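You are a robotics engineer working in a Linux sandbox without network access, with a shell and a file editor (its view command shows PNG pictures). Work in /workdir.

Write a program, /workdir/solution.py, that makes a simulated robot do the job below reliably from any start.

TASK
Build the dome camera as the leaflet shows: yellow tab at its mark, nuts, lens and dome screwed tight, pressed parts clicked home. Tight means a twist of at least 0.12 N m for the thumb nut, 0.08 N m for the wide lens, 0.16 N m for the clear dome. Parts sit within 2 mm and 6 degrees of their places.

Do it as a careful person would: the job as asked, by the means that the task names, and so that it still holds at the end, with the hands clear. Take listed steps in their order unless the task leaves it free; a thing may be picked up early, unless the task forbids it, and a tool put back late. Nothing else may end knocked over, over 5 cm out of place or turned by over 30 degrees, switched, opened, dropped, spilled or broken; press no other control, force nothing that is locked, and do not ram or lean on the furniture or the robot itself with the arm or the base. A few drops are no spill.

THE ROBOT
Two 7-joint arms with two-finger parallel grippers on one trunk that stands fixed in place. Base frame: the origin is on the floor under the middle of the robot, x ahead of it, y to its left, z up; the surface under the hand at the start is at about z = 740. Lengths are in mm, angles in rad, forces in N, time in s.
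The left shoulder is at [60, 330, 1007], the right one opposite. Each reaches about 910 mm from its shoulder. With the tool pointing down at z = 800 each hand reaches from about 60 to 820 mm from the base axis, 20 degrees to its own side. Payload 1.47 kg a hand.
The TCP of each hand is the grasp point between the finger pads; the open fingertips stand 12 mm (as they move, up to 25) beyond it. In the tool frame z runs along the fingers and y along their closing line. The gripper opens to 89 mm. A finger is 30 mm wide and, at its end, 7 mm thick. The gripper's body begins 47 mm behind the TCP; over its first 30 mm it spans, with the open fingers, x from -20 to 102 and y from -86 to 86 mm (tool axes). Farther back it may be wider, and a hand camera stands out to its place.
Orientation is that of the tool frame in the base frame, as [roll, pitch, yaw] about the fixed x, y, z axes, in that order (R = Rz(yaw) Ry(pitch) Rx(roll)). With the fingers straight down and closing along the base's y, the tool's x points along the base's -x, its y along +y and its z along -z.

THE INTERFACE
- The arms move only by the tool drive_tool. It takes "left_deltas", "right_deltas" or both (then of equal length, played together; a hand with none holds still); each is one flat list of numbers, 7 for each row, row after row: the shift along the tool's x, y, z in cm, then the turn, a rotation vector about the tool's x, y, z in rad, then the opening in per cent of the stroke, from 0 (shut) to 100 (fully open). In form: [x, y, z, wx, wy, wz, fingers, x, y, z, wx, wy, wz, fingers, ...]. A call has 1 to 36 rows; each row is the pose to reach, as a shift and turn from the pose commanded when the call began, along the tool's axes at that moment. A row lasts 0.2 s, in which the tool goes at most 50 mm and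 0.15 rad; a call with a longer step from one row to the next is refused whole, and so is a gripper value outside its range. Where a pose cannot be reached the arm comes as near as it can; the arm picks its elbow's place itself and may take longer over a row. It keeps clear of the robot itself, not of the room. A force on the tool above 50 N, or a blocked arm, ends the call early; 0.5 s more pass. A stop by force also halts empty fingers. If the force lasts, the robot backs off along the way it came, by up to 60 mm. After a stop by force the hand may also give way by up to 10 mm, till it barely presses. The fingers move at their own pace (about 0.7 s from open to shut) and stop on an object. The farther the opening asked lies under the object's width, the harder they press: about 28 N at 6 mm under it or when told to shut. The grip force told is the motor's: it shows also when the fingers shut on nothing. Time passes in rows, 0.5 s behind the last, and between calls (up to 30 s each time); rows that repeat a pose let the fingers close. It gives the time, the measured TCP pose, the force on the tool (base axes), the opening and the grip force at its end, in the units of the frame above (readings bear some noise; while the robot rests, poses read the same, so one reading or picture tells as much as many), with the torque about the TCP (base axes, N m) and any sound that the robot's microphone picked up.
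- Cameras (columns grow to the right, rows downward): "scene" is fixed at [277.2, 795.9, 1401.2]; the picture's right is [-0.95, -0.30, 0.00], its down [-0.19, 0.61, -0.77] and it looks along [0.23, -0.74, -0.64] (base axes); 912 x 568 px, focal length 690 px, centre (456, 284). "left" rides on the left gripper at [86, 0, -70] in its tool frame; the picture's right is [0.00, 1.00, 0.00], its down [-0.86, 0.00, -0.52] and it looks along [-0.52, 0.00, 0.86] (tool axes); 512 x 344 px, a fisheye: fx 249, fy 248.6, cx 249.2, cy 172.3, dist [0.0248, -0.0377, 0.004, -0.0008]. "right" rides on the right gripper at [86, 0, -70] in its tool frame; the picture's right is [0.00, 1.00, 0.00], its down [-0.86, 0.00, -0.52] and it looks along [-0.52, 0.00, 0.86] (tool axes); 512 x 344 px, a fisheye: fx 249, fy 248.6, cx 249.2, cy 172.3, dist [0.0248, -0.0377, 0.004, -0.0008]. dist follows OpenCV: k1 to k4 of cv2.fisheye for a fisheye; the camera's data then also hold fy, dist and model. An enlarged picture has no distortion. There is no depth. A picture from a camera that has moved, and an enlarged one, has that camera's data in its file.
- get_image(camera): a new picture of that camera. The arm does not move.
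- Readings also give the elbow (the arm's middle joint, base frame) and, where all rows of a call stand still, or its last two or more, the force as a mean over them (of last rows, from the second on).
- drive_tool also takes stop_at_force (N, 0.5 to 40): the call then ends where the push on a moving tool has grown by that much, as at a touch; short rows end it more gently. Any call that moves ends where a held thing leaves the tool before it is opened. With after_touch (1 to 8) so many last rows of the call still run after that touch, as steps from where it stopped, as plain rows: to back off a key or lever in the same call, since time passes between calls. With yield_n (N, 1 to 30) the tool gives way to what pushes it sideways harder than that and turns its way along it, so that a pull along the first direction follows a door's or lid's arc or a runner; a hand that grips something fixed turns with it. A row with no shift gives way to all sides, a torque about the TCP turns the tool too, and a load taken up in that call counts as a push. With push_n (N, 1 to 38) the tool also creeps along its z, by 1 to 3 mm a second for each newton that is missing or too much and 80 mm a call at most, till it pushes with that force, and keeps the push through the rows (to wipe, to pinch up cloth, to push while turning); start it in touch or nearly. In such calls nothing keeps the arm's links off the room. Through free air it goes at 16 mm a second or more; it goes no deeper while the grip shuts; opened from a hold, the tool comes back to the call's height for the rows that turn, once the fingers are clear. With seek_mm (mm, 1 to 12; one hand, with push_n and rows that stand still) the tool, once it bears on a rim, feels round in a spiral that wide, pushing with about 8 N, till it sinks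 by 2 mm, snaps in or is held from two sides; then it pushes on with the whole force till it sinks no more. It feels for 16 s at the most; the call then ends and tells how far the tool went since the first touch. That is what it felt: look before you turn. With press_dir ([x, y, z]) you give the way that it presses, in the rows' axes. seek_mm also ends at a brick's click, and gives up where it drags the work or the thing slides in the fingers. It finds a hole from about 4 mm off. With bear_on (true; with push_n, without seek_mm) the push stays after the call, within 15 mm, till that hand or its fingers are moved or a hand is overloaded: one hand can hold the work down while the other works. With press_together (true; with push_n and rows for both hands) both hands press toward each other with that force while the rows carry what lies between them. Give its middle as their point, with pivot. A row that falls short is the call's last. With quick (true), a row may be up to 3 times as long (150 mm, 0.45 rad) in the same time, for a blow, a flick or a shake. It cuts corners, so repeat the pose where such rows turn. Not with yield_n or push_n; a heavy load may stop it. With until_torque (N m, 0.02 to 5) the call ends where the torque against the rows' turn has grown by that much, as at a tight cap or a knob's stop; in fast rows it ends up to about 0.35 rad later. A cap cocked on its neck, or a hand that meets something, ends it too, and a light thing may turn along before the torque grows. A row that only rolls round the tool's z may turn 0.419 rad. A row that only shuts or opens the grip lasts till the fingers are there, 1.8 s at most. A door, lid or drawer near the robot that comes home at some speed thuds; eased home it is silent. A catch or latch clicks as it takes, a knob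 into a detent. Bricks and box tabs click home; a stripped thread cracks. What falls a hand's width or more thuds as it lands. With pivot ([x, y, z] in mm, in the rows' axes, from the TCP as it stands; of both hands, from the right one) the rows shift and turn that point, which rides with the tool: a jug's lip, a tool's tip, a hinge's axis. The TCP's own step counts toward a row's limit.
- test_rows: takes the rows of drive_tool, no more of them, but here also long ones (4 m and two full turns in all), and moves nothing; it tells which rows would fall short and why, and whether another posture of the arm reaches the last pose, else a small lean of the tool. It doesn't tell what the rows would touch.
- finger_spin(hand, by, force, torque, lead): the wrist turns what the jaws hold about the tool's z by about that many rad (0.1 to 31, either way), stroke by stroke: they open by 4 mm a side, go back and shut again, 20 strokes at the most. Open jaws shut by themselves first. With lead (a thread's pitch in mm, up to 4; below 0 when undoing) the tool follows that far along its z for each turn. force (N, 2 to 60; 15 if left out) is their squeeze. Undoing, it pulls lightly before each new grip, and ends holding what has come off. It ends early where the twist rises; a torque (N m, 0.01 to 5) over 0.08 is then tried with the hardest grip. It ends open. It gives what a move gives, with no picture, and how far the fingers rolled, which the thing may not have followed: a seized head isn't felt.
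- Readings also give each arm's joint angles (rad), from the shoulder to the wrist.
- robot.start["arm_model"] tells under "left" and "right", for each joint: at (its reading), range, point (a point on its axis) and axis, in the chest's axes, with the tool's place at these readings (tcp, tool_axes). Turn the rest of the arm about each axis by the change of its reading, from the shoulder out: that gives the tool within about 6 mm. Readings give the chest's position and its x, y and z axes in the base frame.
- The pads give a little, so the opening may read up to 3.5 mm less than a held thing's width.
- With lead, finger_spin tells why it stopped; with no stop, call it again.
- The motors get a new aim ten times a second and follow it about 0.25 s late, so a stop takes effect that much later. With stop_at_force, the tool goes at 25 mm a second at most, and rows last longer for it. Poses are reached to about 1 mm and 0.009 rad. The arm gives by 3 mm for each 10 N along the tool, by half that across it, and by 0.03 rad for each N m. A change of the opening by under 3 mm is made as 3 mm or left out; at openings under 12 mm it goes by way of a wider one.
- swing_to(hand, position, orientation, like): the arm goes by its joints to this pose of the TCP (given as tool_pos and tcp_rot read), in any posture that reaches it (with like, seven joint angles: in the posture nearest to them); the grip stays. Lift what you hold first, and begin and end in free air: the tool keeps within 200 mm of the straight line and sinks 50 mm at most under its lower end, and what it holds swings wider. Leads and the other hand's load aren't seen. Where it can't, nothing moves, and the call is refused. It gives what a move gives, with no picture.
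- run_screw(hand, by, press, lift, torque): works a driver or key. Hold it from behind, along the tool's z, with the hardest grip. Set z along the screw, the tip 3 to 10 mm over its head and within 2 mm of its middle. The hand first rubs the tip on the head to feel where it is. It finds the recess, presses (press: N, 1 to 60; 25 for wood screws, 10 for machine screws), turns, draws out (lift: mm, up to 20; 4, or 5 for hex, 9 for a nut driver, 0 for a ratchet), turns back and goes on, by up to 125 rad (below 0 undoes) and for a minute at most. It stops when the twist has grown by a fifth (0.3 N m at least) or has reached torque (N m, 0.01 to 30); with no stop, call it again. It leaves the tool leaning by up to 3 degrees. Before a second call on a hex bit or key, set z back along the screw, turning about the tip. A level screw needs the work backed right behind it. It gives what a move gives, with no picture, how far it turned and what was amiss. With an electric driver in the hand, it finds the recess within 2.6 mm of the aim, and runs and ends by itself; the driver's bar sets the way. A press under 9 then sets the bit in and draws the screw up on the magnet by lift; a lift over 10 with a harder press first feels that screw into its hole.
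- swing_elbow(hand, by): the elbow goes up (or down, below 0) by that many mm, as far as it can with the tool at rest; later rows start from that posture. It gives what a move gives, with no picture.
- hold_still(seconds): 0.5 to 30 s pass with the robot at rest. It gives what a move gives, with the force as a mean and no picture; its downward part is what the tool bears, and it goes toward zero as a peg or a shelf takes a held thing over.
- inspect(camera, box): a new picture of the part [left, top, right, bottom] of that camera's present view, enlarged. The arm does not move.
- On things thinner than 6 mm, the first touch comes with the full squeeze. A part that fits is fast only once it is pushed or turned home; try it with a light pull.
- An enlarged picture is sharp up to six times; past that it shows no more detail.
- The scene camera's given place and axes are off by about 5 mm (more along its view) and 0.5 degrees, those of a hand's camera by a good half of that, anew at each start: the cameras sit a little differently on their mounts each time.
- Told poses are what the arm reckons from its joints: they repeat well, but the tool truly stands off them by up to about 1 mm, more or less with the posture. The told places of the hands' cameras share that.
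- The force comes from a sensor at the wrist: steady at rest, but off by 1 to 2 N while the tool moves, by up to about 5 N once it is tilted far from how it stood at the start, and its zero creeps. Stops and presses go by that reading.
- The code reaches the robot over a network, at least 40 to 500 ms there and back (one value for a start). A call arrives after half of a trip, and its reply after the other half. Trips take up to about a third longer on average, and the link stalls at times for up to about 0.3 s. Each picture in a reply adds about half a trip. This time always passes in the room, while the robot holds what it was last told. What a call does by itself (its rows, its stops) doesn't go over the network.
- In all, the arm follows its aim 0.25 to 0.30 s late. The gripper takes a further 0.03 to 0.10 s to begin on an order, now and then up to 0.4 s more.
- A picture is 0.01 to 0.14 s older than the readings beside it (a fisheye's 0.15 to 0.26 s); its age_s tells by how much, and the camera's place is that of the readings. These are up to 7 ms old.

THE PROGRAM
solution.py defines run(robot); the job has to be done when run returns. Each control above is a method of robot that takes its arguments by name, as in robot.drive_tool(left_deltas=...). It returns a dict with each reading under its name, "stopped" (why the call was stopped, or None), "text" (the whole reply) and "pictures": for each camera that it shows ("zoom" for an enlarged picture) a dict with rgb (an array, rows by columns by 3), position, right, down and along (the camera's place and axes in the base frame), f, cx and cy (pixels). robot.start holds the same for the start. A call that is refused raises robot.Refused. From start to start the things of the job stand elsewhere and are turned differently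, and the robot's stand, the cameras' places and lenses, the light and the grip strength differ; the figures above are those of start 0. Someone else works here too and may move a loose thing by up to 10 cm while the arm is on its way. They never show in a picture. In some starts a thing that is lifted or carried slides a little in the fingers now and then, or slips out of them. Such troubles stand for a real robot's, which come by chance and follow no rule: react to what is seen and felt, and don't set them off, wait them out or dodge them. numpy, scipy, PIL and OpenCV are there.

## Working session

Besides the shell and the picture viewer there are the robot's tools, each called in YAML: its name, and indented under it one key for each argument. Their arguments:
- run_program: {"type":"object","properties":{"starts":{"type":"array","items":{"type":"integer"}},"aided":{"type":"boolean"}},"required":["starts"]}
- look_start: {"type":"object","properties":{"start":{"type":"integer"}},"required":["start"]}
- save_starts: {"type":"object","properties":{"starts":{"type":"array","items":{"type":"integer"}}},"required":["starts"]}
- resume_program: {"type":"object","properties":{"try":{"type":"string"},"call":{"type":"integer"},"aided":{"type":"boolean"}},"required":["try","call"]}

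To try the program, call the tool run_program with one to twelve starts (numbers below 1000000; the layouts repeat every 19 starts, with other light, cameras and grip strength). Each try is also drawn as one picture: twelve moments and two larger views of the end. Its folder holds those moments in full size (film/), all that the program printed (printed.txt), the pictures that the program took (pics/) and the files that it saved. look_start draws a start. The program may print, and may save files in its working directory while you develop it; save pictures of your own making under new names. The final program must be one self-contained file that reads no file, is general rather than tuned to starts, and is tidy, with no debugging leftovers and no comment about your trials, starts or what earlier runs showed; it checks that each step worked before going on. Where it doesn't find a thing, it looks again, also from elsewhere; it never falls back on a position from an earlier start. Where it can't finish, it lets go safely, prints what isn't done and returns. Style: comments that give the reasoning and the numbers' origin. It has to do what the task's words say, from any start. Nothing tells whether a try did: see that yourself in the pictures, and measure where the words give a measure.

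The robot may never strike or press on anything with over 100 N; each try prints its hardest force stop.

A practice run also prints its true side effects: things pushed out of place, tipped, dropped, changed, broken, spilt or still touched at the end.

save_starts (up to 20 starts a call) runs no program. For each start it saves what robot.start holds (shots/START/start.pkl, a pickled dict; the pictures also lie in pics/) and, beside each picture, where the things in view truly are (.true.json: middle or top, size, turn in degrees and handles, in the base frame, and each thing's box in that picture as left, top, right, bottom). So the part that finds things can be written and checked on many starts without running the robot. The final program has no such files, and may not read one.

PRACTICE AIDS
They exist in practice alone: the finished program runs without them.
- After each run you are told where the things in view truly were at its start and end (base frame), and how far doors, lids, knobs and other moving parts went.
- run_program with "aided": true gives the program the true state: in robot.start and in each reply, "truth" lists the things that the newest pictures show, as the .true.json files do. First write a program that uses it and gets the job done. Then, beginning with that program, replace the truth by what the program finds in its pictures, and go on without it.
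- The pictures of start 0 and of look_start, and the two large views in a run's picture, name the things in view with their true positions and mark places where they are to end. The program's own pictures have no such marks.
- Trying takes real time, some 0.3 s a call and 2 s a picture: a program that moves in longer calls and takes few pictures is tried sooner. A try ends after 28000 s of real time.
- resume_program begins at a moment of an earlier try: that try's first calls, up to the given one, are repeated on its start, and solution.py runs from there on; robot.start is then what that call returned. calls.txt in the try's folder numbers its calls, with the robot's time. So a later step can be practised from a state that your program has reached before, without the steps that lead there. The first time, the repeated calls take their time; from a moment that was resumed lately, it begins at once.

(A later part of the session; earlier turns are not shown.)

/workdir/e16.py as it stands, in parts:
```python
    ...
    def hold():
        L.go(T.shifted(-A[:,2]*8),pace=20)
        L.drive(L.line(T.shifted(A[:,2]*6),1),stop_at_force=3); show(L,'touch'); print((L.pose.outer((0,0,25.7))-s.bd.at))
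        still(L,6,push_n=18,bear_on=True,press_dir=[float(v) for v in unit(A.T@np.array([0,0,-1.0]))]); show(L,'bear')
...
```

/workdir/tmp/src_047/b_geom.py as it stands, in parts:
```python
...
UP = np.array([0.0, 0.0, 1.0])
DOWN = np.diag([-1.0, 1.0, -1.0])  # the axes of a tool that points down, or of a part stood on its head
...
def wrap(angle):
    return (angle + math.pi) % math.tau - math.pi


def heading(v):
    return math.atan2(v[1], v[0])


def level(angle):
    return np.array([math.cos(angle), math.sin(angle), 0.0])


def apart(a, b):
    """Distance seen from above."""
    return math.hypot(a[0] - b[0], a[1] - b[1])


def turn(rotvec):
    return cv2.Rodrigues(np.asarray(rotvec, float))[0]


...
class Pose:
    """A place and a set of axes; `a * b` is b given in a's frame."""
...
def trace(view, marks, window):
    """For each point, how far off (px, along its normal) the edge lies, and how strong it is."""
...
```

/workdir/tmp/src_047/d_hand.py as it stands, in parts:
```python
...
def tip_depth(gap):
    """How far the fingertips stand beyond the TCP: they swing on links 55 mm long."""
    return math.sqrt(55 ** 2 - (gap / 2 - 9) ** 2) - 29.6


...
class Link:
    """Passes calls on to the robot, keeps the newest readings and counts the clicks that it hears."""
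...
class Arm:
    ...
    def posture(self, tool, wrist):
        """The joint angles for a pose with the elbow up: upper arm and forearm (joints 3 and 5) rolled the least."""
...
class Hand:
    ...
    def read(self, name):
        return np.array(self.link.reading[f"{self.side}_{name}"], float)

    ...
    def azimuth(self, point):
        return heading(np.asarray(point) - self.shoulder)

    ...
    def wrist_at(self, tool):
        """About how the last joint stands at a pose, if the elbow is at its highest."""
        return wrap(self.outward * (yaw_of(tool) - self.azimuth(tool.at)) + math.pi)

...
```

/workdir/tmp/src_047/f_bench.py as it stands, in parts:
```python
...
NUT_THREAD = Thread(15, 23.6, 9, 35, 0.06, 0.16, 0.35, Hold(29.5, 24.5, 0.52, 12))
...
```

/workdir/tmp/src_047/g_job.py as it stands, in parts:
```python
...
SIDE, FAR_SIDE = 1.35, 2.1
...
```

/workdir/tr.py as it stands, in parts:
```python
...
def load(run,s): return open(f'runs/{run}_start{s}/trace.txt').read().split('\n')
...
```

```bash
cd /workdir && sed -n 346,670p src/g_job.py; cat xlog.py xcfg.py e20.py
```

```text
        spots = np.array([bench.work.at, *spots[:1]])
        unease = bench.unease(spots, thing, self.hands)
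        return spots[unease.argmin()], unease[0] - unease.min()

    def place_base(self):
        """Moves the base to where both hands reach it with room to spare, unless it stands there already."""
        bench = self.bench
        spot, gain = self.work_spot(math.inf)
        if gain > 15:
            goals = [Pose.upright(spot, yaw) for yaw in TURNS]
            plan = bench.plan(Thing(BASE, bench.work, 1), goals, self.hands, GRIPS[BASE])
            self.pick(plan)
            bench.work = None
            self.put_down(plan.hand, plan.goal)
            bench.work = plan.goal

    def screw_side(self, hand, side=SIDE):
        return hand.azimuth(self.bench.work.at) + side * hand.outward

    def present(self, hand, step):
        """Turns the work on the table, by the board's column, till a nut's stud is on this hand's side."""
        bench = self.bench
        yaw = self.screw_side(hand) - heading(step.seat)
        if step.kind is NUT and abs(wrap(bench.work.yaw - yaw)) > 0.3:
            goal = Pose.upright(self.work_spot(25)[0], yaw)
            self.pick(bench.plan(Thing(DECK, bench.work, 1), [goal], [hand], GRIPS[DECK]))
            held, width, hand.load = hand.load.held, hand.load.width, None
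            hand.travel((goal * held.inverse()).at_height(hand.pose.at[2]), hand.pose.at[2], 10)
            bench.work = hand.pose * held
            self.let_go(hand, width)
            self.find_work(hand)

    def screw_axis(self, hand, step, side=SIDE):
        """A frame on a thread's axis; its x points to the side from which the hand works."""
        work = self.bench.work
        axis = work.outer((*step.seat[:2], 0))
        return Pose.upright(axis, heading(axis - work.at) if step.kind is NUT else self.screw_side(hand, side))

    def put_on(self, step):
        """Fetches a step's part and sets it into its place; gives the hand that did it."""
        bench, kind, screwed = self.bench, step.kind, isinstance(step.fastening, Thread)
        rest = np.array([*step.seat[:2], step.rest])
        goals = [bench.work * Pose.upright(rest + 30 * screwed * UP, yaw) for yaw in ([0] if kind.marks else TURNS)]
        plan = self.bring_near(kind, goals)
        hand = plan.hand
        if screwed:
            self.present(hand, step)
            goal = self.screw_axis(hand, step) * Pose.upright(step.rest * UP, math.pi + 0.45)
            plan = self.best_plan([plan.thing], [goal], [hand])
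        place = bench.work.inverse() * plan.goal
        self.pick(plan)
        if not any(self.insert(hand, step, self.take_aim(hand, place)) for _ in range(2)):
            bench.failures.append((hand.side, hand.pose))
            raise Trouble(f"the {kind.name} does not go in")
        if not hand.holds(hand.load.width):
            raise Trouble(f"the {kind.name} has left the hand")
        bench.fitted.append(step)
        width, axis, hand.load = hand.load.width, (hand.pose * hand.load.held).at, None
        if screwed:
            self.stroke(hand, axis, 0.9, step.fastening.snug)
        self.let_go(hand, width)
        return hand

    def take_aim(self, hand, place):
        """Measures the work and the held part from one pose, so that the camera's errors cancel."""
        tool = self.bench.work * place * hand.load.held.inverse()
        aside = tool.shifted((33 + 0.3 * hand.load.kind.radius) * level(yaw_of(tool)))
        self.approach(hand, aside.at_height(self.safe_height(hand, aside, tool)))
        self.find_load(hand)
        return self.find_work(hand) * place * hand.load.held.inverse()

    def insert(self, hand, step, tool):
        """Lowers the held part to its rest, pecking round the aim if it meets the rim; tells if it went in."""
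        hover = tool.shifted((step.entry + 2 - step.rest) * UP)
        hand.go(tool.at_height(hand.pose.at[2]), 24)
        if hand.lower(hover, 5) > 1.5:
            return False
        deep = 3 + min(2.5, 0.55 * (step.entry - step.rest))
        for peck in PECKS:
            hand.settle_at(hover.shifted(peck))
            if hand.lower(tool.shifted(peck - 3 * UP), 1.2, deep) < deep:
                return True
            hand.go(hand.pose.at_height(hover.at[2]), 5)
        return False

    def find_fitted(self, hand, step, least=0.3):
        """Gives the pose of a step's part in the frame of its seat. One that is not there has to be fetched anew."""
        bench, kind = self.bench, step.kind
        # The fingers move on past the part, out of the camera's sight of it.
        yaw = yaw_of(hand.pose)
        self.approach(hand, Pose(bench.work.outer(step.seat) + 35 * level(yaw), tool_axes(yaw)))
        seat = self.find_work(hand) * Pose(step.seat)
        blinds = [drum for other in bench.fitted if other is not step
                  for drum in other.kind.drums(bench.work * Pose(other.seat), -0.5)]
        view = hand.look(seat.at + kind.height / 2 * UP, kind.radius + 12).behind(blinds)
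        heights = np.arange(-1, step.rest - step.seat[2] + 3, 0.4)
        pose = best_of(view, kind.shape, [seat.shifted(z * UP) for z in heights])
        if kind is MODULE:
            pose = turn_onto(view, kind.shape, pose, 0.6)
        fit = settle([(view, kind.shape)], pose, (0.5, 0.5, 1, 0.01, 0.01, 0.1 if kind.marks else 1e-3))
        if fit.support < least or apart(fit.pose.at, seat.at) > 2:
            bench.fitted.remove(step)
            raise Trouble(f"the {kind.name} is not in its place")
        return seat.inverse() * fit.pose

    def easiest(self, hand, grips, poses):
        """Of the ways to hold a part that is on the work, the tool's pose with the most room and the least turning."""
        bench, options = self.bench, []
        for grip in grips:
            tools = [pose * grip.held.inverse() for pose in poses]
            costs = bench.costs(hand, grip, poses, bench.solids()) + grip.toll
            options += zip(costs + [abs(hand.wrist_at(tool) - hand.wrist) for tool in tools], tools)
        return min(options, key=lambda option: option[0])[1]

    def true_up(self, hand, step, seen):
        """Turns the night module on its column till its tab is at the mark: nothing there guides it."""
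        width = GRIPS[MODULE][0].width
        for _ in range(3):
            # A little over a third of the task's 6 degrees.
            if abs(seen.yaw) < 0.04:
                return
            part = self.bench.work * Pose(step.seat) * Pose.upright(seen.at, seen.yaw)
            tool, hand.opening = self.easiest(hand, GRIPS[MODULE], [part]), width + SPARE
            self.approach(hand, tool)
            self.close_on(hand, tool, width)
            hand.go(hand.pose.swung(part.at, -seen.yaw))
            self.let_go(hand, width)
            seen = self.find_fitted(hand, step)
        if abs(seen.yaw) > 0.08:
            raise Trouble("the yellow tab is not at its mark")

    def press_home(self, hand, step):
        push = step.fastening
        poses = [self.bench.work * Pose.upright(step.seat, yaw) for yaw in TURNS]
        home, hand.opening = self.easiest(hand, [grip_at(push.gap, push.z * UP)], poses), push.gap
        hover = home.shifted((step.rest - step.seat[2] + 4) * UP)
        self.approach(hand, home)
        if hand.lower(hover, 5) > 1.5:
            raise Trouble(f"the {step.kind.name} stands too high to be pressed")
        hand.settle_at(hover, 0.6)
        done = hand.press(home, push.silent)
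        # Under the push, fingers that stand apart may have closed in on the part.
        self.let_go(hand, push.gap)
        if not done:
            raise Trouble(f"the {step.kind.name} does not go home")

    def stroke(self, hand, axis, angle, snug):
        """Shuts the jaws and turns them clockwise with a light push; tells if the twist rose to `snug`."""
        start, hand.opening = hand.pose, 0
        sweep = [start.swung(axis, -a) for a in np.linspace(0, angle, math.ceil(angle / 0.38) + 1)]
        push = hand.push(5)
        stopped = hand.drive([start, *(p.shifted(push) for p in sweep), sweep[-1].shifted(0.2 * push)],
                             quick=True, until_torque=snug)
        return bool(stopped)

    def wind_back(self, hand, thread, axis, offset, angle):
        """Opens the jaws and turns them to an angle, counted anticlockwise from the middle of their swing."""
        tool = wrench(thread, axis, offset)
        now, hand.opening = wrap(yaw_of(hand.pose) - yaw_of(tool)), thread.width + SPARE - 2
        back = [tool.swung(axis.at, a) for a in np.linspace(now, angle, 2 + int(abs(angle - now) / 0.38))]
        hand.drive([hand.pose, *back[1:], back[-1], back[-1]], quick=True)

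    def run_down(self, hand, step):
        """Turns a nut, lens or dome stroke by stroke till it is snug.

        A stroke also stops now and then where the part only binds, so it takes two stops in a row near the
        thread's end, and four before that.
        """
        thread, stops, share = step.fastening, 0, 0.0
        while share < 1.3 and stops < (2 if share > 0.85 else 4):
            axis = self.screw_axis(hand, step)
            self.wind_back(hand, thread, axis, thread.offset, SWING)
            yaw = yaw_of(hand.pose)
            stopped = self.stroke(hand, axis.at, 2 * SWING, thread.snug)
            share += abs(wrap(yaw - yaw_of(hand.pose))) / thread.length
            if not hand.holds(thread.width):
                raise Trouble(f"the {step.kind.name} is no longer between the fingers")
            if stopped and step.kind is NUT:
                self.find_work(hand, step.seat)
            stops = stops + 1 if stopped else 0

    def hold_down(self, hand, side, hold):
        """Leans a hand's shut fingertips on the work, from opposite `side`."""
        out = -level(side)
        # The camera goes to the side that takes the last joint toward the middle of its range.
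        way_round = 1 if wrap(side - hand.azimuth(self.bench.work.at)) > 0 else -1
        axes = turn((heading(out) - way_round * math.pi / 2) * UP) @ turn((-way_round * hold.lean, 0, 0)) @ DOWN
        tool = Pose(self.bench.work.at + hold.radius * out + hold.z * UP - tip_depth(0) * axes[:, 2], axes)
        back = 1.6 * out if hold.sideways else UP
        hand.opening = 0
        # It takes its posture while still well away from the other arm.
        self.move_over(hand, Pose(hand.pose.at, axes))
        self.move_over(hand, tool * Pose((0, 0, -80)))
        hand.go(tool.shifted(5 * back) * Pose((0, 0, -8)), 20)
        hand.go(tool.shifted(5 * back), 5, stop_at_force=6)
        touched = 0.5 < hand.lower(tool.shifted(-5 * back), 1.2, 8 * back @ back, back) < 8 * back @ back
        if touched:
            height, way = hand.pose.at[2], unit(-UP - 0.15 * out) @ axes
            hand.drive([hand.pose] * 6, push_n=hold.force, bear_on=True, press_dir=way.tolist())
        if not touched or hand.pose.at[2] < height - 5:
            raise Trouble("the holding hand finds no hold")

    def twist_on(self, hand, axis, thread, zero, most):
        """Turns shut jaws by up to 0.7 rad, till the twist is that of a tight part; gives the most that it was.

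        The first step is short, as the part may be tight already. The pads ride over a seated nut's ten corners,
        and the twist peaks for only 0.2 rad at each; so the steps shorten again as the most twist nears the goal.
        """
        left, peak = 0.7, 0.0
        angle = least = min(0.06, thread.pace / 3)
        while left > 0.04 and peak < thread.tight:
            if hand.drive([hand.pose.swung(axis, -share * angle) for share in (0.33, 0.67, 1, 1, 1)]):
                raise Trouble("the hands are in each other's way")
            left, peak = left - angle, max(peak, hand.twist(axis) - zero)
            angle = min(left, max(least, thread.pace * (1 - max(most, peak) / thread.tight)))
        return peak

    def tighten(self, hand, step):
        """Twists a part on, by the wrist's torque reading, while the other hand holds; tells if it got tight.

        The reading is good to 0.02 N m, so the goal has to be passed by far, reached in two grips or neared in four.
        """
        thread, helper, axis = step.fastening, self.other(hand), self.screw_axis(hand, step, FAR_SIDE)
        peaks, tight = [], False
        while not tight and len(peaks) < 12 + thread.length:
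            # To keep clear of the other hand, this one stands 9 mm back and swings only 0.35 rad to either side.
            self.wind_back(hand, thread, axis, 9, 0.35)
            zero = hand.twist(axis.at)
            hand.set_gap(0)
            if not peaks:
                self.hold_down(helper, axis.yaw, thread.hold)
            peaks.append(self.twist_on(hand, axis.at, thread, zero, max(peaks[-3:], default=0.0)))
            shares = np.array(peaks) / thread.tight
            tight = shares.max() >= 1.5 or (shares >= 1).sum() >= 2 or (shares >= 0.85).sum() >= 4
        hand.set_gap(thread.width + SPARE)
        helper.go(helper.pose * Pose((0, 0, -80)), 12)
        return tight

    def screw_home(self, hand, step):
        thread = step.fastening
        self.present(hand, step)
        hand.opening = thread.width + SPARE
        tool = wrench(thread, self.screw_axis(hand, step), thread.offset)
        self.approach(hand, tool)
        self.close_on(hand, tool, thread.width)
        self.run_down(hand, step)
        tight = self.tighten(hand, step)
        self.let_go(hand, thread.width)
        if not tight:
            raise Trouble(f"the {step.kind.name} does not get tight")

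    def get_on(self, step):
        """Sees to it that a step's part is in its place; gives the hand that is there and the part's pose."""
        bench = self.bench
        # A part that is nowhere on the table may have fallen into its place, but that takes better proof.
        missing = len(bench.spare(step.kind)) < bench.wanted(step.kind)
        least = 0.3 if step in bench.fitted else 0.5
        if missing and step not in bench.fitted:
            bench.fitted.append(step)
        if step in bench.fitted:
            hand = self.visit_work()
            try:
                return hand, self.find_fitted(hand, step, least)
            except Trouble:
                if step in bench.fitted:
                    raise
        hand = self.put_on(step)
        return hand, self.find_fitted(hand, step)

    def do(self, step, clicks):
        """Does one step. `clicks` is how many had been heard before it: a part may click as it is set in."""
        if self.bench.stage is BASE:
            self.place_base()
        hand, seen = self.get_on(step)
        if isinstance(step.fastening, Push):
            if self.link.clicks == clicks:
                if step.kind is MODULE:
                    self.true_up(hand, step, seen)
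                self.press_home(hand, step)
                self.find_fitted(hand, step)
        else:
            if step.fastening:
                self.screw_home(hand, step)
                seen = self.find_fitted(hand, step)
            # One picture tells a height to about 1.5 mm only; a part that has not gone down stands 5 mm or more high.
            if seen.at[2] > 3.5:
                raise Trouble(f"the {step.kind.name} stands {seen.at[2]:.0f} mm too high")
        self.bench.finished.append(step)

    def build(self):
        """Does the steps in order. After any trouble it lets go, looks over the table and tries again."""
        lost = True
        for step in STEPS:
            clicks, self.bench.drops = self.link.clicks, []
            for attempt in range(8):
                try:
                    if lost:
                        self.survey(step.kind)
                    if lost and attempt and step not in self.bench.fitted:
                        self.recover(step)
                    lost = False
                    self.do(step, clicks)
                    break
                except Trouble as trouble:
                    print(f"{step.kind.name}: {trouble}")
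                    lost = not isinstance(trouble, ChangeOfPlan)
                    self.withdraw()
            else:
                return STEPS[STEPS.index(step):]
        return []


def run(robot):
    builder = Builder(robot)
    undone = builder.build()
    builder.withdraw()
    print("Not done: " + ", ".join(step.kind.name for step in undone) if undone else "The dome camera is built.")


# ---------------- development only: tracing ----------------
import time, pickle, os, traceback, json
np.set_printoptions(precision=2, suppress=True, linewidth=200)
_T=open('trace.txt','w',buffering=1); _S=dict(n=0,clock=0,depth=0,truth=[],link=None,fit=None,t0=time.time())
def log(*a): print('%4d %6.1f'%(_S['n'],_S['clock']),' '*_S['depth'],*a,file=_T)
_call0=Link.call
def _slouch(r,s):
    P=Pose(r[s+'_tool_pos'],Rotation.from_euler('xyz',r[s+'_tcp_rot']).as_matrix()); o=1 if s=='left' else -1
    return wrap(r[s+'_joint angles'][6]-o*(yaw_of(P)-heading(P.at-(60,330*o,0)))-math.pi)
def _call(self,name,**k):
    _S['n']+=1; _S['link']=self
    before=self.reading
    try: r=_call0(self,name,**k)
    except Trouble as e: log('. REFUSED',name,str(e)[:200]); raise
    if 'clock' in r: _S['clock']=r['clock']
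    if r.get('truth'): _S['truth']=r['truth']
    extra=' '.join(l for l in r['text'].split('\n') if not l.startswith(('left_','right_','chest','clock','left joints','right joints','stopped in','stops so','truth')))
    if name=='drive_tool':
        s='left' if 'left_deltas' in k else 'right'; o=' '.join('%s=%s'%(a[:5],b) for a,b in k.items() if not a.endswith('deltas') and a not in('press_dir','quick'))
        P=Pose(r[s+'_tool_pos'],Rotation.from_euler('xyz',r[s+'_tcp_rot']).as_matrix())
        log('.',s[0].upper(),len(k[s+'_deltas'])//7,P.at,'y%.2f l%.2f w%.2f s%.2f'%(yaw_of(P),P.lean,r[s+'_joint angles'][6],_slouch(r,s)),'g%.1f/%.0f'%(r[s+'_finger_gap'],r.get(s+'_gripper_force',0)),np.array(r[s+'_ft_force']),o or '',('STOP '+r['stopped'].split('; the comm')[0].replace('stopped in ','').replace('the force on the tool changed by as much as was asked','force').replace('the torque grew by the amount asked','torque').replace(' (%s hand)'%s,'')[:110]) if r['stopped'] else '',extra[:140])
    elif name=='swing_to': s=k['hand']; log('. SWING',s,np.array(before[s+'_joint angles']),'->',np.array(r[s+'_joint angles']),'want',np.array(k['like']),np.array(r[s+'_tool_pos'])-before[s+'_tool_pos'],r['stopped'] or '',extra[:100])
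    elif name=='swing_elbow': s=k['hand']; log('. ELBOW',s,'%.2f -> %.2f'%(_slouch(before,s),_slouch(r,s)),np.array(r[s+'_tool_pos'])-before[s+'_tool_pos'],r['stopped'] or '',extra[:100])
    elif 'heard' in extra: log('.',name,extra[-80:])
    return r
Link.call=_call
_view0=Hand.view; _V=open('views.jsonl','w',buffering=1)
def _view(self,box):
    v=_view0(self,box); v.n=_S['n']
    print(json.dumps(dict(n=v.n,side=self.side,gap=self.gap,cam=[v.camera.at.tolist(),v.camera.axes.tolist()],tool=[v.tool.at.tolist(),v.tool.axes.tolist()],truth=_S['truth'])),file=_V)
    return v
Hand.view=_view
_NAME={'base':'camera base','board':'round board','housing':'camera shell','base with its board':'camera base','base with its housing':'camera base'}
def _err(kind,p):
    c=[t for t in _S['truth'] if t['name']==_NAME.get(kind.name,kind.name) and 'centre' in t]
    if not c: return ''
    t=min(c,key=lambda t:apart(t['centre'],p.at))
    return 'true-fit %s yaw %.1f'%(np.r_[t['centre'][:2],t['foot_top_z'][0]]-p.at,math.degrees(wrap(math.radians(t['yaw'])-p.yaw)))
_settle0=settle
def settle(sights,pose,slack,*a,**k):
    f=_settle0(sights,pose,slack,*a,**k)
    if _S.get('kind'):
        kind=_S['kind'][-1]; pr=k.get('prior') or _S['exp'][-1]
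        log('FIT',kind.name,'view',getattr(sights[0][0],'n','?'),f.pose.at,'yaw %.1f lean %.3f sup %.2f n %d'%(math.degrees(f.pose.yaw),f.pose.lean,f.support,f.count),'moved',f.pose.at-pr.at,'%.1f'%math.degrees(wrap(f.pose.yaw-pr.yaw)),_err(kind,f.pose))
    return f
_S['kind']=[]; _S['exp']=[]
def _fmt(x):
    if isinstance(x,Hand): return x.side
    if isinstance(x,Step): return '%s@%s'%(x.kind.name,np.array(x.seat))
    if isinstance(x,Kind): return x.name
    if isinstance(x,Thing): return '%s%s'%(x.kind.name,x.pose.at.round())
    if isinstance(x,Plan): return 'Plan(%.1f %s %s y%.2f held%s lean%.2f -> %s)'%(x.cost,x.hand.side,_fmt(x.thing),x.start.yaw,x.grip.held.at,x.grip.held.lean,x.goal and (x.goal.at,round(x.goal.yaw,2)))
    if isinstance(x,Pose): return '%s y%.1f'%(x.at,math.degrees(x.yaw))
    if isinstance(x,Hold): return ''
    if isinstance(x,(float,np.floating)): return '%.3f'%x
    if isinstance(x,list): return '[%d]'%len(x)
    return str(x)
def _wrap(cls,name,ctx=None):
    f0=getattr(cls,name)
    def f(self,*a,**k):
        if not ctx or name=='find_fitted': log(name.upper(),*map(_fmt,a))
        if ctx: c=ctx(self,*a); _S['kind'].append(c[0]); _S['exp'].append(c[1])
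        _S['depth']+=1
        try: r=f0(self,*a,**k)
        except Trouble as e:
            if not hasattr(e,'logged'): log('TROUBLE',name,e); e.logged=True
            raise
        finally:
            _S['depth']-=1
            if ctx: _S['kind'].pop(); _S['exp'].pop()
        if r is not None and (not ctx or name=='find_fitted'): log('=',name,_fmt(r))
        return r
    setattr(cls,name,f)
for _n in 'survey pick put_down relay withdraw close_on recover stand_up examine grasp'.split(): _wrap(Worker,_n)
for _n in 'stand_card present insert press_home true_up run_down hold_down tighten do'.split(): _wrap(Builder,_n)
_wrap(Worker,'find_work',lambda s,h,*a:(s.bench.stage,s.bench.work))
_wrap(Worker,'find_part',lambda s,h,t,p:(t.kind,p))
_wrap(Worker,'find_load',lambda s,h:(h.load.kind,h.pose*h.load.held))
_wrap(Builder,'find_fitted',lambda s,h,st,*a:(st.kind,s.bench.work*Pose(st.seat)))
_wrap(Hand,'lower')
_tw0=Hand.twist
def _tw(self,p):
    r=_tw0(self,p); log('twist %.3f'%r); return r
Hand.twist=_tw
_mf0=mount_from_fingers
def mount_from_fingers(v):
    r=_mf0(v); log('CAL',r[0].at,'sup %.2f'%r[1]); return r
_learn0=Bench.learn
def _learn(self,views,due):
    m=_learn0(self,views,due)
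    log('LEARN',len(views),'missing',[k.name for k in m],'work',self.work and (self.work.at,round(self.work.yaw,2)),'leaflet',[(l.pose.at[0].round(),round(l.pose.yaw,2)) for l in self.leaflet],'trays',len(self.trays))
    log('  ',' '.join('%s%s%.2f'%(t.kind.name.split()[-1]+('(st)' if t.kind is CARD else ''),t.pose.at[:2].round(),t.score) for t in self.loose))
    return m
Bench.learn=_learn
_hunt0=hunt
def hunt(views,part,spots):
    t0=time.process_time(); t=_hunt0(views,part,spots)
    c=[x for x in _S['truth'] if x['name']==_NAME.get(part.name,part.name) and 'centre' in x]; mid=t.kind.middle(t.pose)
    c=min(c,key=lambda x:apart(x['centre'],mid)) if c else None
    log('HUNT',part.name,'flat' if t.kind is FLAT_CARD else '',[v.n for v in views],'levels',[round(r[0,2]) for r in spots],'at',mid,'axis',t.pose.axes[:,2],'lean %.0f sup %.2f'%(math.degrees(t.pose.lean),t.score),c and ('true-fit %s tilt %s'%(c['centre']-mid,c['tilt'])),'cpu %.0f'%(time.process_time()-t0))
    with open('hunts.pkl','ab') as f: pickle.dump(dict(part=part.name,views=[v.n for v in views],spots=spots,truth=_S['truth']),f)
    return t
_run0=run
def run(robot):
    try: _run0(robot)
    except Exception as e: log(traceback.format_exc()); print('CRASH',repr(e))
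    finally: log('END real %.0f cpu %.0f'%(time.time()-_S['t0'],time.process_time()))
def _build(self):
    lost=True; undone=[]
    for step in STEPS:
        clicks=self.link.clicks; self.bench.drops=[]
        for k in range(6):
            if _S['clock']>3600: return undone+STEPS[STEPS.index(step):]
            try:
                if lost: self.survey(step.kind)
                if lost and k and step not in self.bench.fitted: self.recover(step)
                lost=False
                self.do(step,clicks); break
            except Trouble as trouble:
                print(f"{step.kind.name}: {trouble}"); self.withdraw()
                if 'tight' in str(trouble) and k: undone.append(step); break
                lost=not isinstance(trouble,ChangeOfPlan)
        else:
            undone.append(step)
            if step.kind in (SLEEVE,BOARD,MODULE,IR_RING,HOUSING) and step not in self.bench.fitted: return undone+STEPS[STEPS.index(step)+1:]
    return undone
Builder.build=_build
def rim_place(b,kind,rng,side):
    bench=b.bench; best=[]
    for tray in bench.trays:
        for _ in range(300):
            ax=rng.integers(2); sg=rng.choice([-1,1]); p=np.zeros(3); p[1-ax]=rng.uniform(tray.low[1-ax]+40,tray.high[1-ax]-40); p[ax]=sg*(tray.high[ax]-5+side)
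            p=tray.pose.outer(p); p[2]=750
            room=min([apart(p,t.pose.at)-t.kind.radius for t in bench.loose]+[apart(p,bench.work.at)-56])-kind.radius
            reach=min(apart(p,h.shoulder) for h in b.hands)
            best.append((min(room,30)-max(0,reach-560)-max(0,330-reach)-max(0,p[0]-620)+rng.random(),*p))
    return np.array(max(best)[1:])
def drop(b,kind,how,rng):
    bench=b.bench; thing=b.bench.spare(kind)[0]; kind=thing.kind; tilt=0
    free=bench.free_spots(thing,b.hands)
    if how=='free': at=free[rng.integers(40)]; tilt=-1.1; z=at[2]+24
    elif how=='wall': at=rim_place(b,kind,rng,-(5+kind.radius+2)); tilt=-1.1; z=778
    elif how=='rim': at=rim_place(b,kind,rng,rng.choice([-1,1])*(5+0.55*kind.radius)); z=764
    else:
        r=dict(edge=56+0.2*kind.radius,top=30)[how]; a=rng.uniform(0,7)
        if how=='top': a=bench.work.yaw+rng.choice([-1.57,0.9,2.2]) if bench.stage is BASE else bench.work.yaw+rng.choice([-0.1,3.2,1.0])
        at=bench.work.at+r*level(a); z=bench.work.at[2]+(28 if bench.stage is BASE else 40)
    goals=[Pose.upright((*at[:2],z+30),y) for y in TURNS]
    plan=bench.plan(thing,goals,b.hands,[g for g in GRIPS[kind] if g.held.lean<0.1] or GRIPS[kind]); hand=plan.hand
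    b.pick(plan); w=hand.load.width
    if tilt:
        yaw=hand.azimuth(at)+math.pi; b.move_over(hand,Pose(at,tool_axes(yaw)))
        axes=tool_axes(yaw,tilt); tool=Pose(np.array([*at[:2],z])-25*axes[:,2],axes); hand.go(tool.shifted(50*UP)); hand.lower(tool,5)
    else:
        tool=plan.goal.at_height(z)*hand.load.held.inverse(); b.move_over(hand,tool); hand.lower(tool,5)
    b.let_go(hand,w); log('DROP',kind.name,how,at)
    bench.loose.append(Thing(kind,Pose((*at[:2],748)),1))
    return at+(*rng.uniform(-12,12,2),0)
PLANS=[
 (0,[(NUT,'free'),(CAPSULE,'wall'),(IR_RING,'rim'),(BOARD,'rim')]),
 (0,[(MICROPHONE,'free'),(SLEEVE,'top'),(LENS,'rim'),(HOUSING,'rim')]),
 (0,[(CAPSULE,'free'),(MICROPHONE,'wall'),(SEAL,'rim'),(LINER,'edge')]),
 (0,[(MODULE,'free'),(SLEEVE,'wall'),(DOME,'rim'),(CARD,'rim'),(BOARD,'edge')]),
 (4,[(CAPSULE,'top'),(IR_RING,'edge'),(LINER,'rim')]),
 (4,[(MICROPHONE,'top'),(LENS,'edge'),(MODULE,'rim')]),
]
def run(robot):
    b=Builder(robot); s=int(os.getcwd().split('start')[1]); rng=np.random.default_rng(s); n,todo=PLANS[s%6]
    try:
        b.survey(SLEEVE); b.place_base()
        for step in STEPS[:n]: b.do(step,0)
        at={}
        for kind,how in todo:
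            try: at[kind]=drop(b,kind,how,rng)
            except Trouble as e: log('TROUBLE drop',e); b.withdraw()
        b.survey(CARD)
        for kind in at:
            b.bench.drops=[at[kind]]
            try: b.recover(next(st for st in STEPS if st.kind is kind))
            except Trouble as e: log('TROUBLE rec',e); b.withdraw()
            log('RESULT',kind.name,sum(t.kind.part is kind for t in b.bench.loose))
    except Exception as e: log(traceback.format_exc()); print('CRASH',repr(e))
    log('END')
```

```bash
cd /workdir && cat t58.py; echo ------; cat t59.py; echo ------; cat lib.py | head -70; cat ed.py
```

```text
from lib import *
import sys,time,re
pat=re.compile(r'FIT (.*) view (\d+) \[(.*?)\] yaw ([-\d.]+) lean ([\d.]+) sup ([\d.]+)')
def check(view,step,work,fitted):
    kind=step.kind; seat=work*Pose(step.seat)
    view=view.behind([d for o in fitted if o is not step for d in o.kind.drums(work*Pose(o.seat),-0.5)])
    side=view.camera.axes[:,0]*(1,1,0); pose=best_of(view,kind.shape,[seat.shifted(z*UP+y*side) for z in np.arange(-2,step.rest-step.seat[2]+3,0.4) for y in np.arange(-2,2.1,0.5)])
    if kind is MODULE: pose=turn_onto(view,kind.shape,pose,0.6)
    fit=settle([(view,kind.shape)],pose,(0.5,0.5,1,0.01,0.01,0.1 if kind.marks else 1e-3))
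    blur=max(1.0,round(0.6*view.px_per_mm(seat.at))/2)
    e=edge_score(view,outline(view,kind.shape,fit.pose),np.zeros((1,2)),blur)[0]
    return fit.support,e,apart(fit.pose.at,seat.at),fit.count
rows=[]
for d in sorted(glob.glob('runs/04[67]_start*/trace.txt')):
    L=open(d).read().split('\n'); run,s=d.split('/')[1].split('_start'); s=int(s)
    if run=='046' and s%2: continue
    for i,l in enumerate(L):
        if 'FIND_FITTED' in l: 
            m=re.search(r'FIND_FITTED \w+ (.*)@\[(.*?)\]',l); seat=np.array(m[2].split(),float)
            k=[j for j,st in enumerate(STEPS) if st.kind.name==m[1] and np.allclose(st.seat,seat,atol=0.06)][0]
        if '= find_fitted' in l or 'TROUBLE find_fitted' in l:
            a,b=pat.search(L[i-1]),pat.search(L[i-2])
            if not(a and b): continue
            work=Pose.upright(np.array(b[3].split(),float),math.radians(float(b[4])))
            absent=(run=='047' and s in(90,91) and k<3 and float(a[6])<0.6)
            if s==90 and k>2: continue
            v=getview(run,s,int(a[2]))
            rows.append((STEPS[k].kind.name,not absent,run,s,v.n,*check(v,STEPS[k],work,STEPS[:k+1])))
            if k+1<len(STEPS) and not absent:
                nxt=STEPS[k+1]; v2=v if not any(nxt.seat[:2]) and not any(STEPS[k].seat[:2]) and nxt.kind.radius<STEPS[k].kind.radius+12 else getview(run,s,int(b[2]))
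                rows.append((nxt.kind.name,False,run,s,v2.n,*check(v2,nxt,work,STEPS[:k+1])))
pickle.dump(rows,open('tmp/pres2.pkl','wb'))
for k in PARTS:
    for p in (True,False):
        r=np.array([x[5:7] for x in rows if x[0]==k.name and x[1]==p])
        if len(r): print('%-15s'%k.name,'present' if p else 'absent ',len(r),'sup',np.percentile(r[:,0],(0,10,50,90,100)),'edge',np.percentile(r[:,1],(0,10,50,90,100)))
------
from lib import *
import re
K={k.name:k for k in PARTS}
def match(view,shape,pose):
    blur=max(1.0,round(0.6*view.px_per_mm(pose.at))/2)
    return edge_score(view,outline(view,shape,pose),np.zeros((1,2)),blur)[0]
rows=[]
for d in sorted(glob.glob('runs/04[4-7]_start*/trace.txt')):
    run,s=d.split('/')[1].split('_start'); s=int(s)
    for l in open(d):
        m=re.search(r'HUNT ([a-z ]+?) +(flat)? ?\[([\d, ]+)\].* at \[(.*?)\] axis \[(.*?)\] lean (\d+) sup ([\d.]+) (?:true-fit \[(.*?)\])?',l)
        if not m or 'card' in m[1]: continue
        kind=K[m[1]]; mid=np.array(m[4].split(),float); ax=unit(np.array(m[5].split(),float))
        A=turn(heading(ax)*UP)@turn((0,math.acos(ax[2]),0)); pose=Pose(mid-kind.height/2*ax,A); shape=kind.round_shape
        try: views=[getview(run,s,int(n)) for n in m[3].split(',')]
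        except Exception as e: print('skip',run,s); continue
        pose=settle([(v,shape) for v in views],pose,(3,3,3,0.2,0.2,0.2),(1.4,1,0.8)).pose
        fits=[settle([(v,shape)],pose,(1,1,1,1e-3,1e-3,1e-3)) for v in views]
        sup=np.mean([f.support for f in fits]); con=np.mean([match(v,shape,f.pose) for v,f in zip(views,fits)])
        err=np.array(m[8].split(),float) if m[8] else None
        ok=None if err is None else np.linalg.norm(err[:2])<3
        rows.append((kind.name,ok,int(m[6]),float(m[7]),sup,con,run,s,views[0].n,None if err is None else err[2]+mid[2]-kind.middle(pose)[2]))
pickle.dump(rows,open('tmp/hunts.pkl','wb'))
for k in K:
    for ok in (True,False,None):
        r=sorted([x for x in rows if x[0]==k and (x[1] is None if ok is None else x[1]==ok)],key=lambda x:x[5])
        if r: print(k,ok,' '.join('%.2f/%.2f'%(x[4],x[5]) for x in r))
print('z err',np.round(sorted(x[9] for x in rows if x[1]),1))
------
import glob, pickle, json
for _f in sorted(glob.glob('/workdir/src/[a-y]*.py')): exec(compile(open(_f).read(),_f,'exec'))
import tools as T
from tools import show, grid
from PIL import Image
def asview(p): return View(p,Pose(p['position'],T.axes(p)))
def draw(view,items,s=1.0,gamma=0.65):
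    im=cv2.resize((255*(view.rgb/255.)**gamma).astype(np.uint8),None,fx=s,fy=s,interpolation=cv2.INTER_CUBIC)
    cols=[(255,255,0),(0,255,255),(255,0,255),(0,255,0),(255,128,0),(255,255,255)]
    for it in items:
        m=outline(view,*it)
        for u,g in zip((m.pixels+0.5)*s-0.5,m.groups):
            cv2.circle(im,(int(u[0]*16),int(u[1]*16)),12,cols[g%6],-1,cv2.LINE_AA,4)
    return im
def resid(view,shape,pose,w=0.8):
    m=outline(view,shape,pose); sc=view.px_per_mm(pose.at)
    o,s=trace(view,m,w*sc)
    return ' '.join('%5.2f/%.2f'%(np.median(o[k])/sc,1.48*np.median(abs(o[k]-np.median(o[k])))/sc) if (k:=(m.groups==g)&(s>1.5)).sum()>3 else '     -    ' for g in range(len(shape.edges)))
def loadviews(run):
    out=[]
    for d in pickle.load(open(glob.glob('/workdir/runs/%s*/views.pkl'%run)[0],'rb')):
        tool=Pose(*d['tool'])
        v=View(dict(rgb=d['rgb'],f=d['f'],cx=d['c'][0],cy=d['c'][1]),Pose(*d['cam']),finger_boxes(tool,d['gap'],1.0)); v.tool=tool; v.gap=d['gap']; v.clock=d['clock']; v.tag=d.get('tag'); v.side=d['side']; out.append(v)
    return out
def aspic(v):
    A=v.camera.axes; return dict(rgb=v.rgb,f=v.f,cx=v.centre[0],cy=v.centre[1],position=v.camera.at,right=A[:,0],down=A[:,1],along=A[:,2])
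np.set_printoptions(precision=2, suppress=True, linewidth=170)
def survey_data():
    out={}
    for d in sorted(glob.glob('/workdir/runs/033_*')):
        out[int(d.split('start')[1])]=(loadviews(d.split('/')[-1]),pickle.load(open(d+'/truth.pkl','rb')))
    return out
_VC={}
def runviews(run,s):
    if (run,s) not in _VC: _VC[run,s]={(v:=json.loads(l))['n']:v for l in open(f'/workdir/runs/{run}_start{s}/views.jsonl')}
    return _VC[run,s]
def getview(run,s,n):
    d=runviews(run,s)[n]; D=f'/workdir/runs/{run}_start{s}'
    calls=[int(l.split()[0]) for l in open(D+'/calls.txt') if 'inspect' in l]
    ref=sum(1 for l in open(D+'/trace.txt') if 'REFUSED' in l and int(l.split()[0])<n)
    p=sorted(glob.glob(D+'/pics/*_zoom.png'),key=lambda f:int(f.split('/')[-1].split('_')[0]))[calls.index(n-ref)][:-4]
    j=json.load(open(p+'.json')); tool=Pose(d['tool'][0],np.array(d['tool'][1]))
    v=View(dict(rgb=np.array(Image.open(p+'.png').convert('RGB')),f=j['f'],cx=j['cx'],cy=j['cy']),Pose(d['cam'][0],np.array(d['cam'][1])),finger_boxes(tool,d['gap'],1.0))
    v.tool=tool; v.gap=d['gap']; v.truth=d['truth']; v.n=n; v.side=d['side']; return v
def truepose(v,name,near=None):
    c=[t for t in v.truth if t['name']==name and 'centre' in t]
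    if not c: return None
    t=min(c,key=lambda t:apart(t['centre'],near)) if near is not None else c[0]
    return Pose.upright((*t['centre'][:2],t['foot_top_z'][0]),math.radians(t['yaw']))
def sub(f,a,b):
    f='src/'+f; s=open(f).read(); assert s.count(a)==1,(f,a,s.count(a)); open(f,'w').write(s.replace(a,b))
def between(f,a,b,new):
    f='src/'+f; s=open(f).read(); assert s.count(a)==1,(f,a,s.count(a)); i=s.index(a); j=s.index(b,i+len(a)); open(f,'w').write(s[:i]+new+s[j:])
```

```bash
cd /workdir && cat > t60.py <<'EOF'
from lib import *
import re
st=pickle.load(open(sorted(glob.glob('shots/*/start.pkl'))[0],'rb'))
class R: start=st
link=Link(R); H=[Hand(link,s) for s in ('left','right')]
def holdtool(hand,work,side,hold):
    out=-level(side); w=1 if wrap(side-hand.azimuth(work))>0 else -1
    axes=turn((heading(out)-w*math.pi/2)*UP)@turn((-w*hold.lean,0,0))@DOWN
    return Pose(work+hold.radius*out+hold.z*UP-tip_depth(0)*axes[:,2],axes)
for y in (-60,0,60):
  for x in (440,470,500,530,560,590):
    work=np.array([x,y,740.]); side=H[0].azimuth(work)+SIDE; t=holdtool(H[1],work,side,NUT_THREAD.hold)
    j=H[1].arm.posture(t,H[1].wrist_at(t))
    print(x,y,'reach %.0f delta %.2f'%(apart(work,H[1].shoulder),side-H[1].azimuth(work)),j)
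for d in sorted(glob.glob('runs/04[67]_start*/trace.txt')):
    L=open(d).read().split('\n'); o=[]
    for i,l in enumerate(L):
        if 'push_=12' in l:
            m=re.search(r'\. ([LR]) \d+ \[(.*?)\] y([-\d.]+) l([\d.]+) w([-\d.]+) s([-\d.]+)',l); p=np.array(m[2].split(),float)
            o.append('%s %.0f s%s'%(m[1],apart(p,H[m[1]=='R'].shoulder),m[6]))
    print(d.split('/')[1],' | '.join(o))
EOF
python3 t60.py; grep -n "LEARN" -A1 runs/047_start90/trace.txt | cut -c1-260 | sed -n 1,14p
```

```text
440 -60 reach 466 delta -0.07 [ 0.71  0.17 -0.01  2.79  0.22 -0.35 -1.64]
470 -60 reach 491 delta 0.01 [ 0.57  0.22  0.    2.72 -0.03 -0.31  1.58]
500 -60 reach 516 delta 0.07 [ 0.43  0.27  0.02  2.62 -0.29 -0.27  1.7 ]
530 -60 reach 542 delta 0.14 [ 0.27  0.34  0.08  2.5  -0.59 -0.23  1.87]
560 -60 reach 568 delta 0.19 [ 0.58  0.38  0.03  2.24  1.51  0.03 -0.01]
590 -60 reach 595 delta 0.24 [-0.05  0.47  0.41  2.32 -0.33 -0.1   1.47]
440 0 reach 503 delta -0.08 [ 0.84  0.25 -0.02  2.66  0.3  -0.29 -1.7 ]
470 0 reach 526 delta -0.01 [ 0.69  0.29 -0.    2.6   0.02 -0.26 -1.58]
500 0 reach 550 delta 0.06 [ 0.53  0.34  0.04  2.5  -0.27 -0.22  1.71]
530 0 reach 574 delta 0.13 [ 0.34  0.4   0.15  2.39 -0.49 -0.17  1.8 ]
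560 0 reach 599 delta 0.18 [ 0.18  0.46  0.3   2.31 -0.33 -0.11  1.56]
590 0 reach 624 delta 0.24 [0.55 0.49 0.07 2.11 1.07 0.07 0.33]
440 60 reach 545 delta -0.07 [ 0.92  0.33 -0.04  2.52  0.28 -0.23 -1.71]
470 60 reach 566 delta 0.01 [ 0.75  0.36  0.01  2.46 -0.03 -0.2   1.59]
500 60 reach 588 delta 0.07 [ 0.56  0.41  0.1   2.36 -0.28 -0.15  1.69]
530 60 reach 611 delta 0.14 [ 0.41  0.47  0.23  2.28 -0.2  -0.1   1.53]
560 60 reach 634 delta 0.19 [0.64 0.51 0.09 2.1  0.93 0.03 0.51]
590 60 reach 658 delta 0.24 [0.6  0.56 0.08 2.01 0.83 0.09 0.54]
046_start68 R 569 s-0.67 | R 573 s-1.04 | R 572 s-0.17
046_start69 R 594 s-0.30 | R 587 s-0.16 | R 591 s-0.55
046_start70 R 524 s1.36 | R 529 s0.03 | R 528 s-1.11
046_start71 L 589 s-0.64 | R 601 s0.46 | R 599 s-0.75
046_start72 R 544 s-1.12 | R 542 s-0.96 | R 534 s-1.20
046_start73 R 531 s-0.10 | R 537 s0.04 | L 570 s-0.93
046_start74 R 527 s0.34 | R 535 s-1.24 | R 537 s-0.86
046_start75 R 565 s-0.92 | R 568 s-0.01 | R 570 s-0.25
046_start76 R 556 s-0.80 | R 560 s-0.70 | R 561 s-0.53
046_start77 R 546 s-0.56 | L 574 s-1.20 | R 542 s1.30
046_start78 R 535 s-1.28 | R 539 s-1.23 | R 531 s-0.75
046_start79 R 533 s-0.95 | R 536 s-1.29 | R 534 s0.34
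047_start80 L 622 s-0.27 | R 552 s1.28 | R 551 s-1.15
047_start81 R 442 s0.30 | R 446 s-0.65 | R 448 s0.07
047_start82 L 583 s-0.17 | R 489 s-1.09 | R 492 s0.19
047_start83 R 530 s-0.01 | R 533 s-0.04 | R 535 s-0.10
047_start84 R 597 s-0.91 | R 598 s-0.28 | R 603 s-0.63
047_start85 L 584 s0.31 | R 466 s-1.60 | L 587 s-0.59
047_start86 R 563 s-0.84 | R 571 s-1.03 | R 572 s0.99 | R 575 s0.21
047_start87 R 569 s0.77 | R 569 s-0.75 | R 575 s0.64
047_start88 R 587 s0.78 | R 588 s-0.24 | R 588 s-0.63
047_start89 R 519 s1.43 | R 526 s-1.39 | R 530 s1.33 | L 578 s-0.74
047_start90 R 634 s-1.01 | R 625 s-0.60
047_start91 
43:  57   84.2   LEARN 12 missing [] work (array([660.55, -18.1 , 740.85]), -1.66) leaflet [(np.float64(760.0), 0.19)] trays 2
44-  57   84.2      capsule[502. 247.]0.94 nut[438.  65.]0.82 card[511. -19.]0.81 seal[ 481. -390.]0.89 nut[525. 173.]0.84 sleeve[468.  -8.]0.61 nut[511. 289.]0.83 housing[ 616. -308.]0.86 liner[ 492. -175.]0.74 dome[ 592. -196.]0.71 lens[ 492. -316.]0.69 ring
--
316: 247  453.7   LEARN 12 missing ['spacer sleeve'] work (array([599.33,   1.81, 740.14]), -1.55) leaflet [(np.float64(760.0), 0.2)] trays 2
317- 247  453.7      capsule[502. 246.]0.93 nut[438.  67.]0.82 card[511. -19.]0.82 seal[ 480. -391.]0.90 nut[526. 173.]0.87 housing[ 616. -307.]0.87 nut[511. 288.]0.81 dome[ 592. -196.]0.71 lens[ 492. -316.]0.70 liner[ 492. -175.]0.71 ring[ 398. -415.]0.72 boa
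--
345: 286  551.2   LEARN 24 missing ['spacer sleeve'] work (array([599.33,   1.81, 740.14]), -1.55) leaflet [(np.float64(760.0), 0.2)] trays 2
346- 286  551.2      seal[ 481. -390.]0.93 capsule[502. 246.]0.93 nut[526. 174.]0.89 nut[440.  66.]0.90 nut[511. 289.]0.84 housing[ 616. -307.]0.87 card[511. -19.]0.82 liner[ 492. -174.]0.74 dome[ 592. -196.]0.73 lens[ 492. -316.]0.70 ring[ 398. -415.]0.72 mic
--
420: 354  716.0   LEARN 12 missing ['spacer sleeve'] work (array([599.34,   2.13, 740.05]), -1.55) leaflet [(np.float64(760.0), 0.2)] trays 2
421- 354  716.0      capsule[502. 246.]0.93 nut[438.  65.]0.81 card[511. -19.]0.82 liner[ 492. -175.]0.75 seal[ 481. -391.]0.90 housing[ 617. -308.]0.86 nut[511. 290.]0.84 nut[525. 173.]0.81 dome[ 592. -197.]0.71 lens[ 492. -316.]0.70 ring[ 398. -415.]0.73 mic
--
456: 400  821.8   LEARN 24 missing [] work (array([599.34,   2.13, 740.05]), -1.55) leaflet [(np.float64(760.0), 0.2)] trays 2
457- 400  821.8      seal[ 480. -391.]0.93 capsule[502. 246.]0.93 nut[440.  66.]0.89 nut[526. 174.]0.87 nut[511. 289.]0.86 housing[ 616. -307.]0.86 card[511. -19.]0.82 liner[ 492. -175.]0.75 dome[ 592. -196.]0.71 lens[ 492. -316.]0.70 ring[ 398. -415.]0.73 mic
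```

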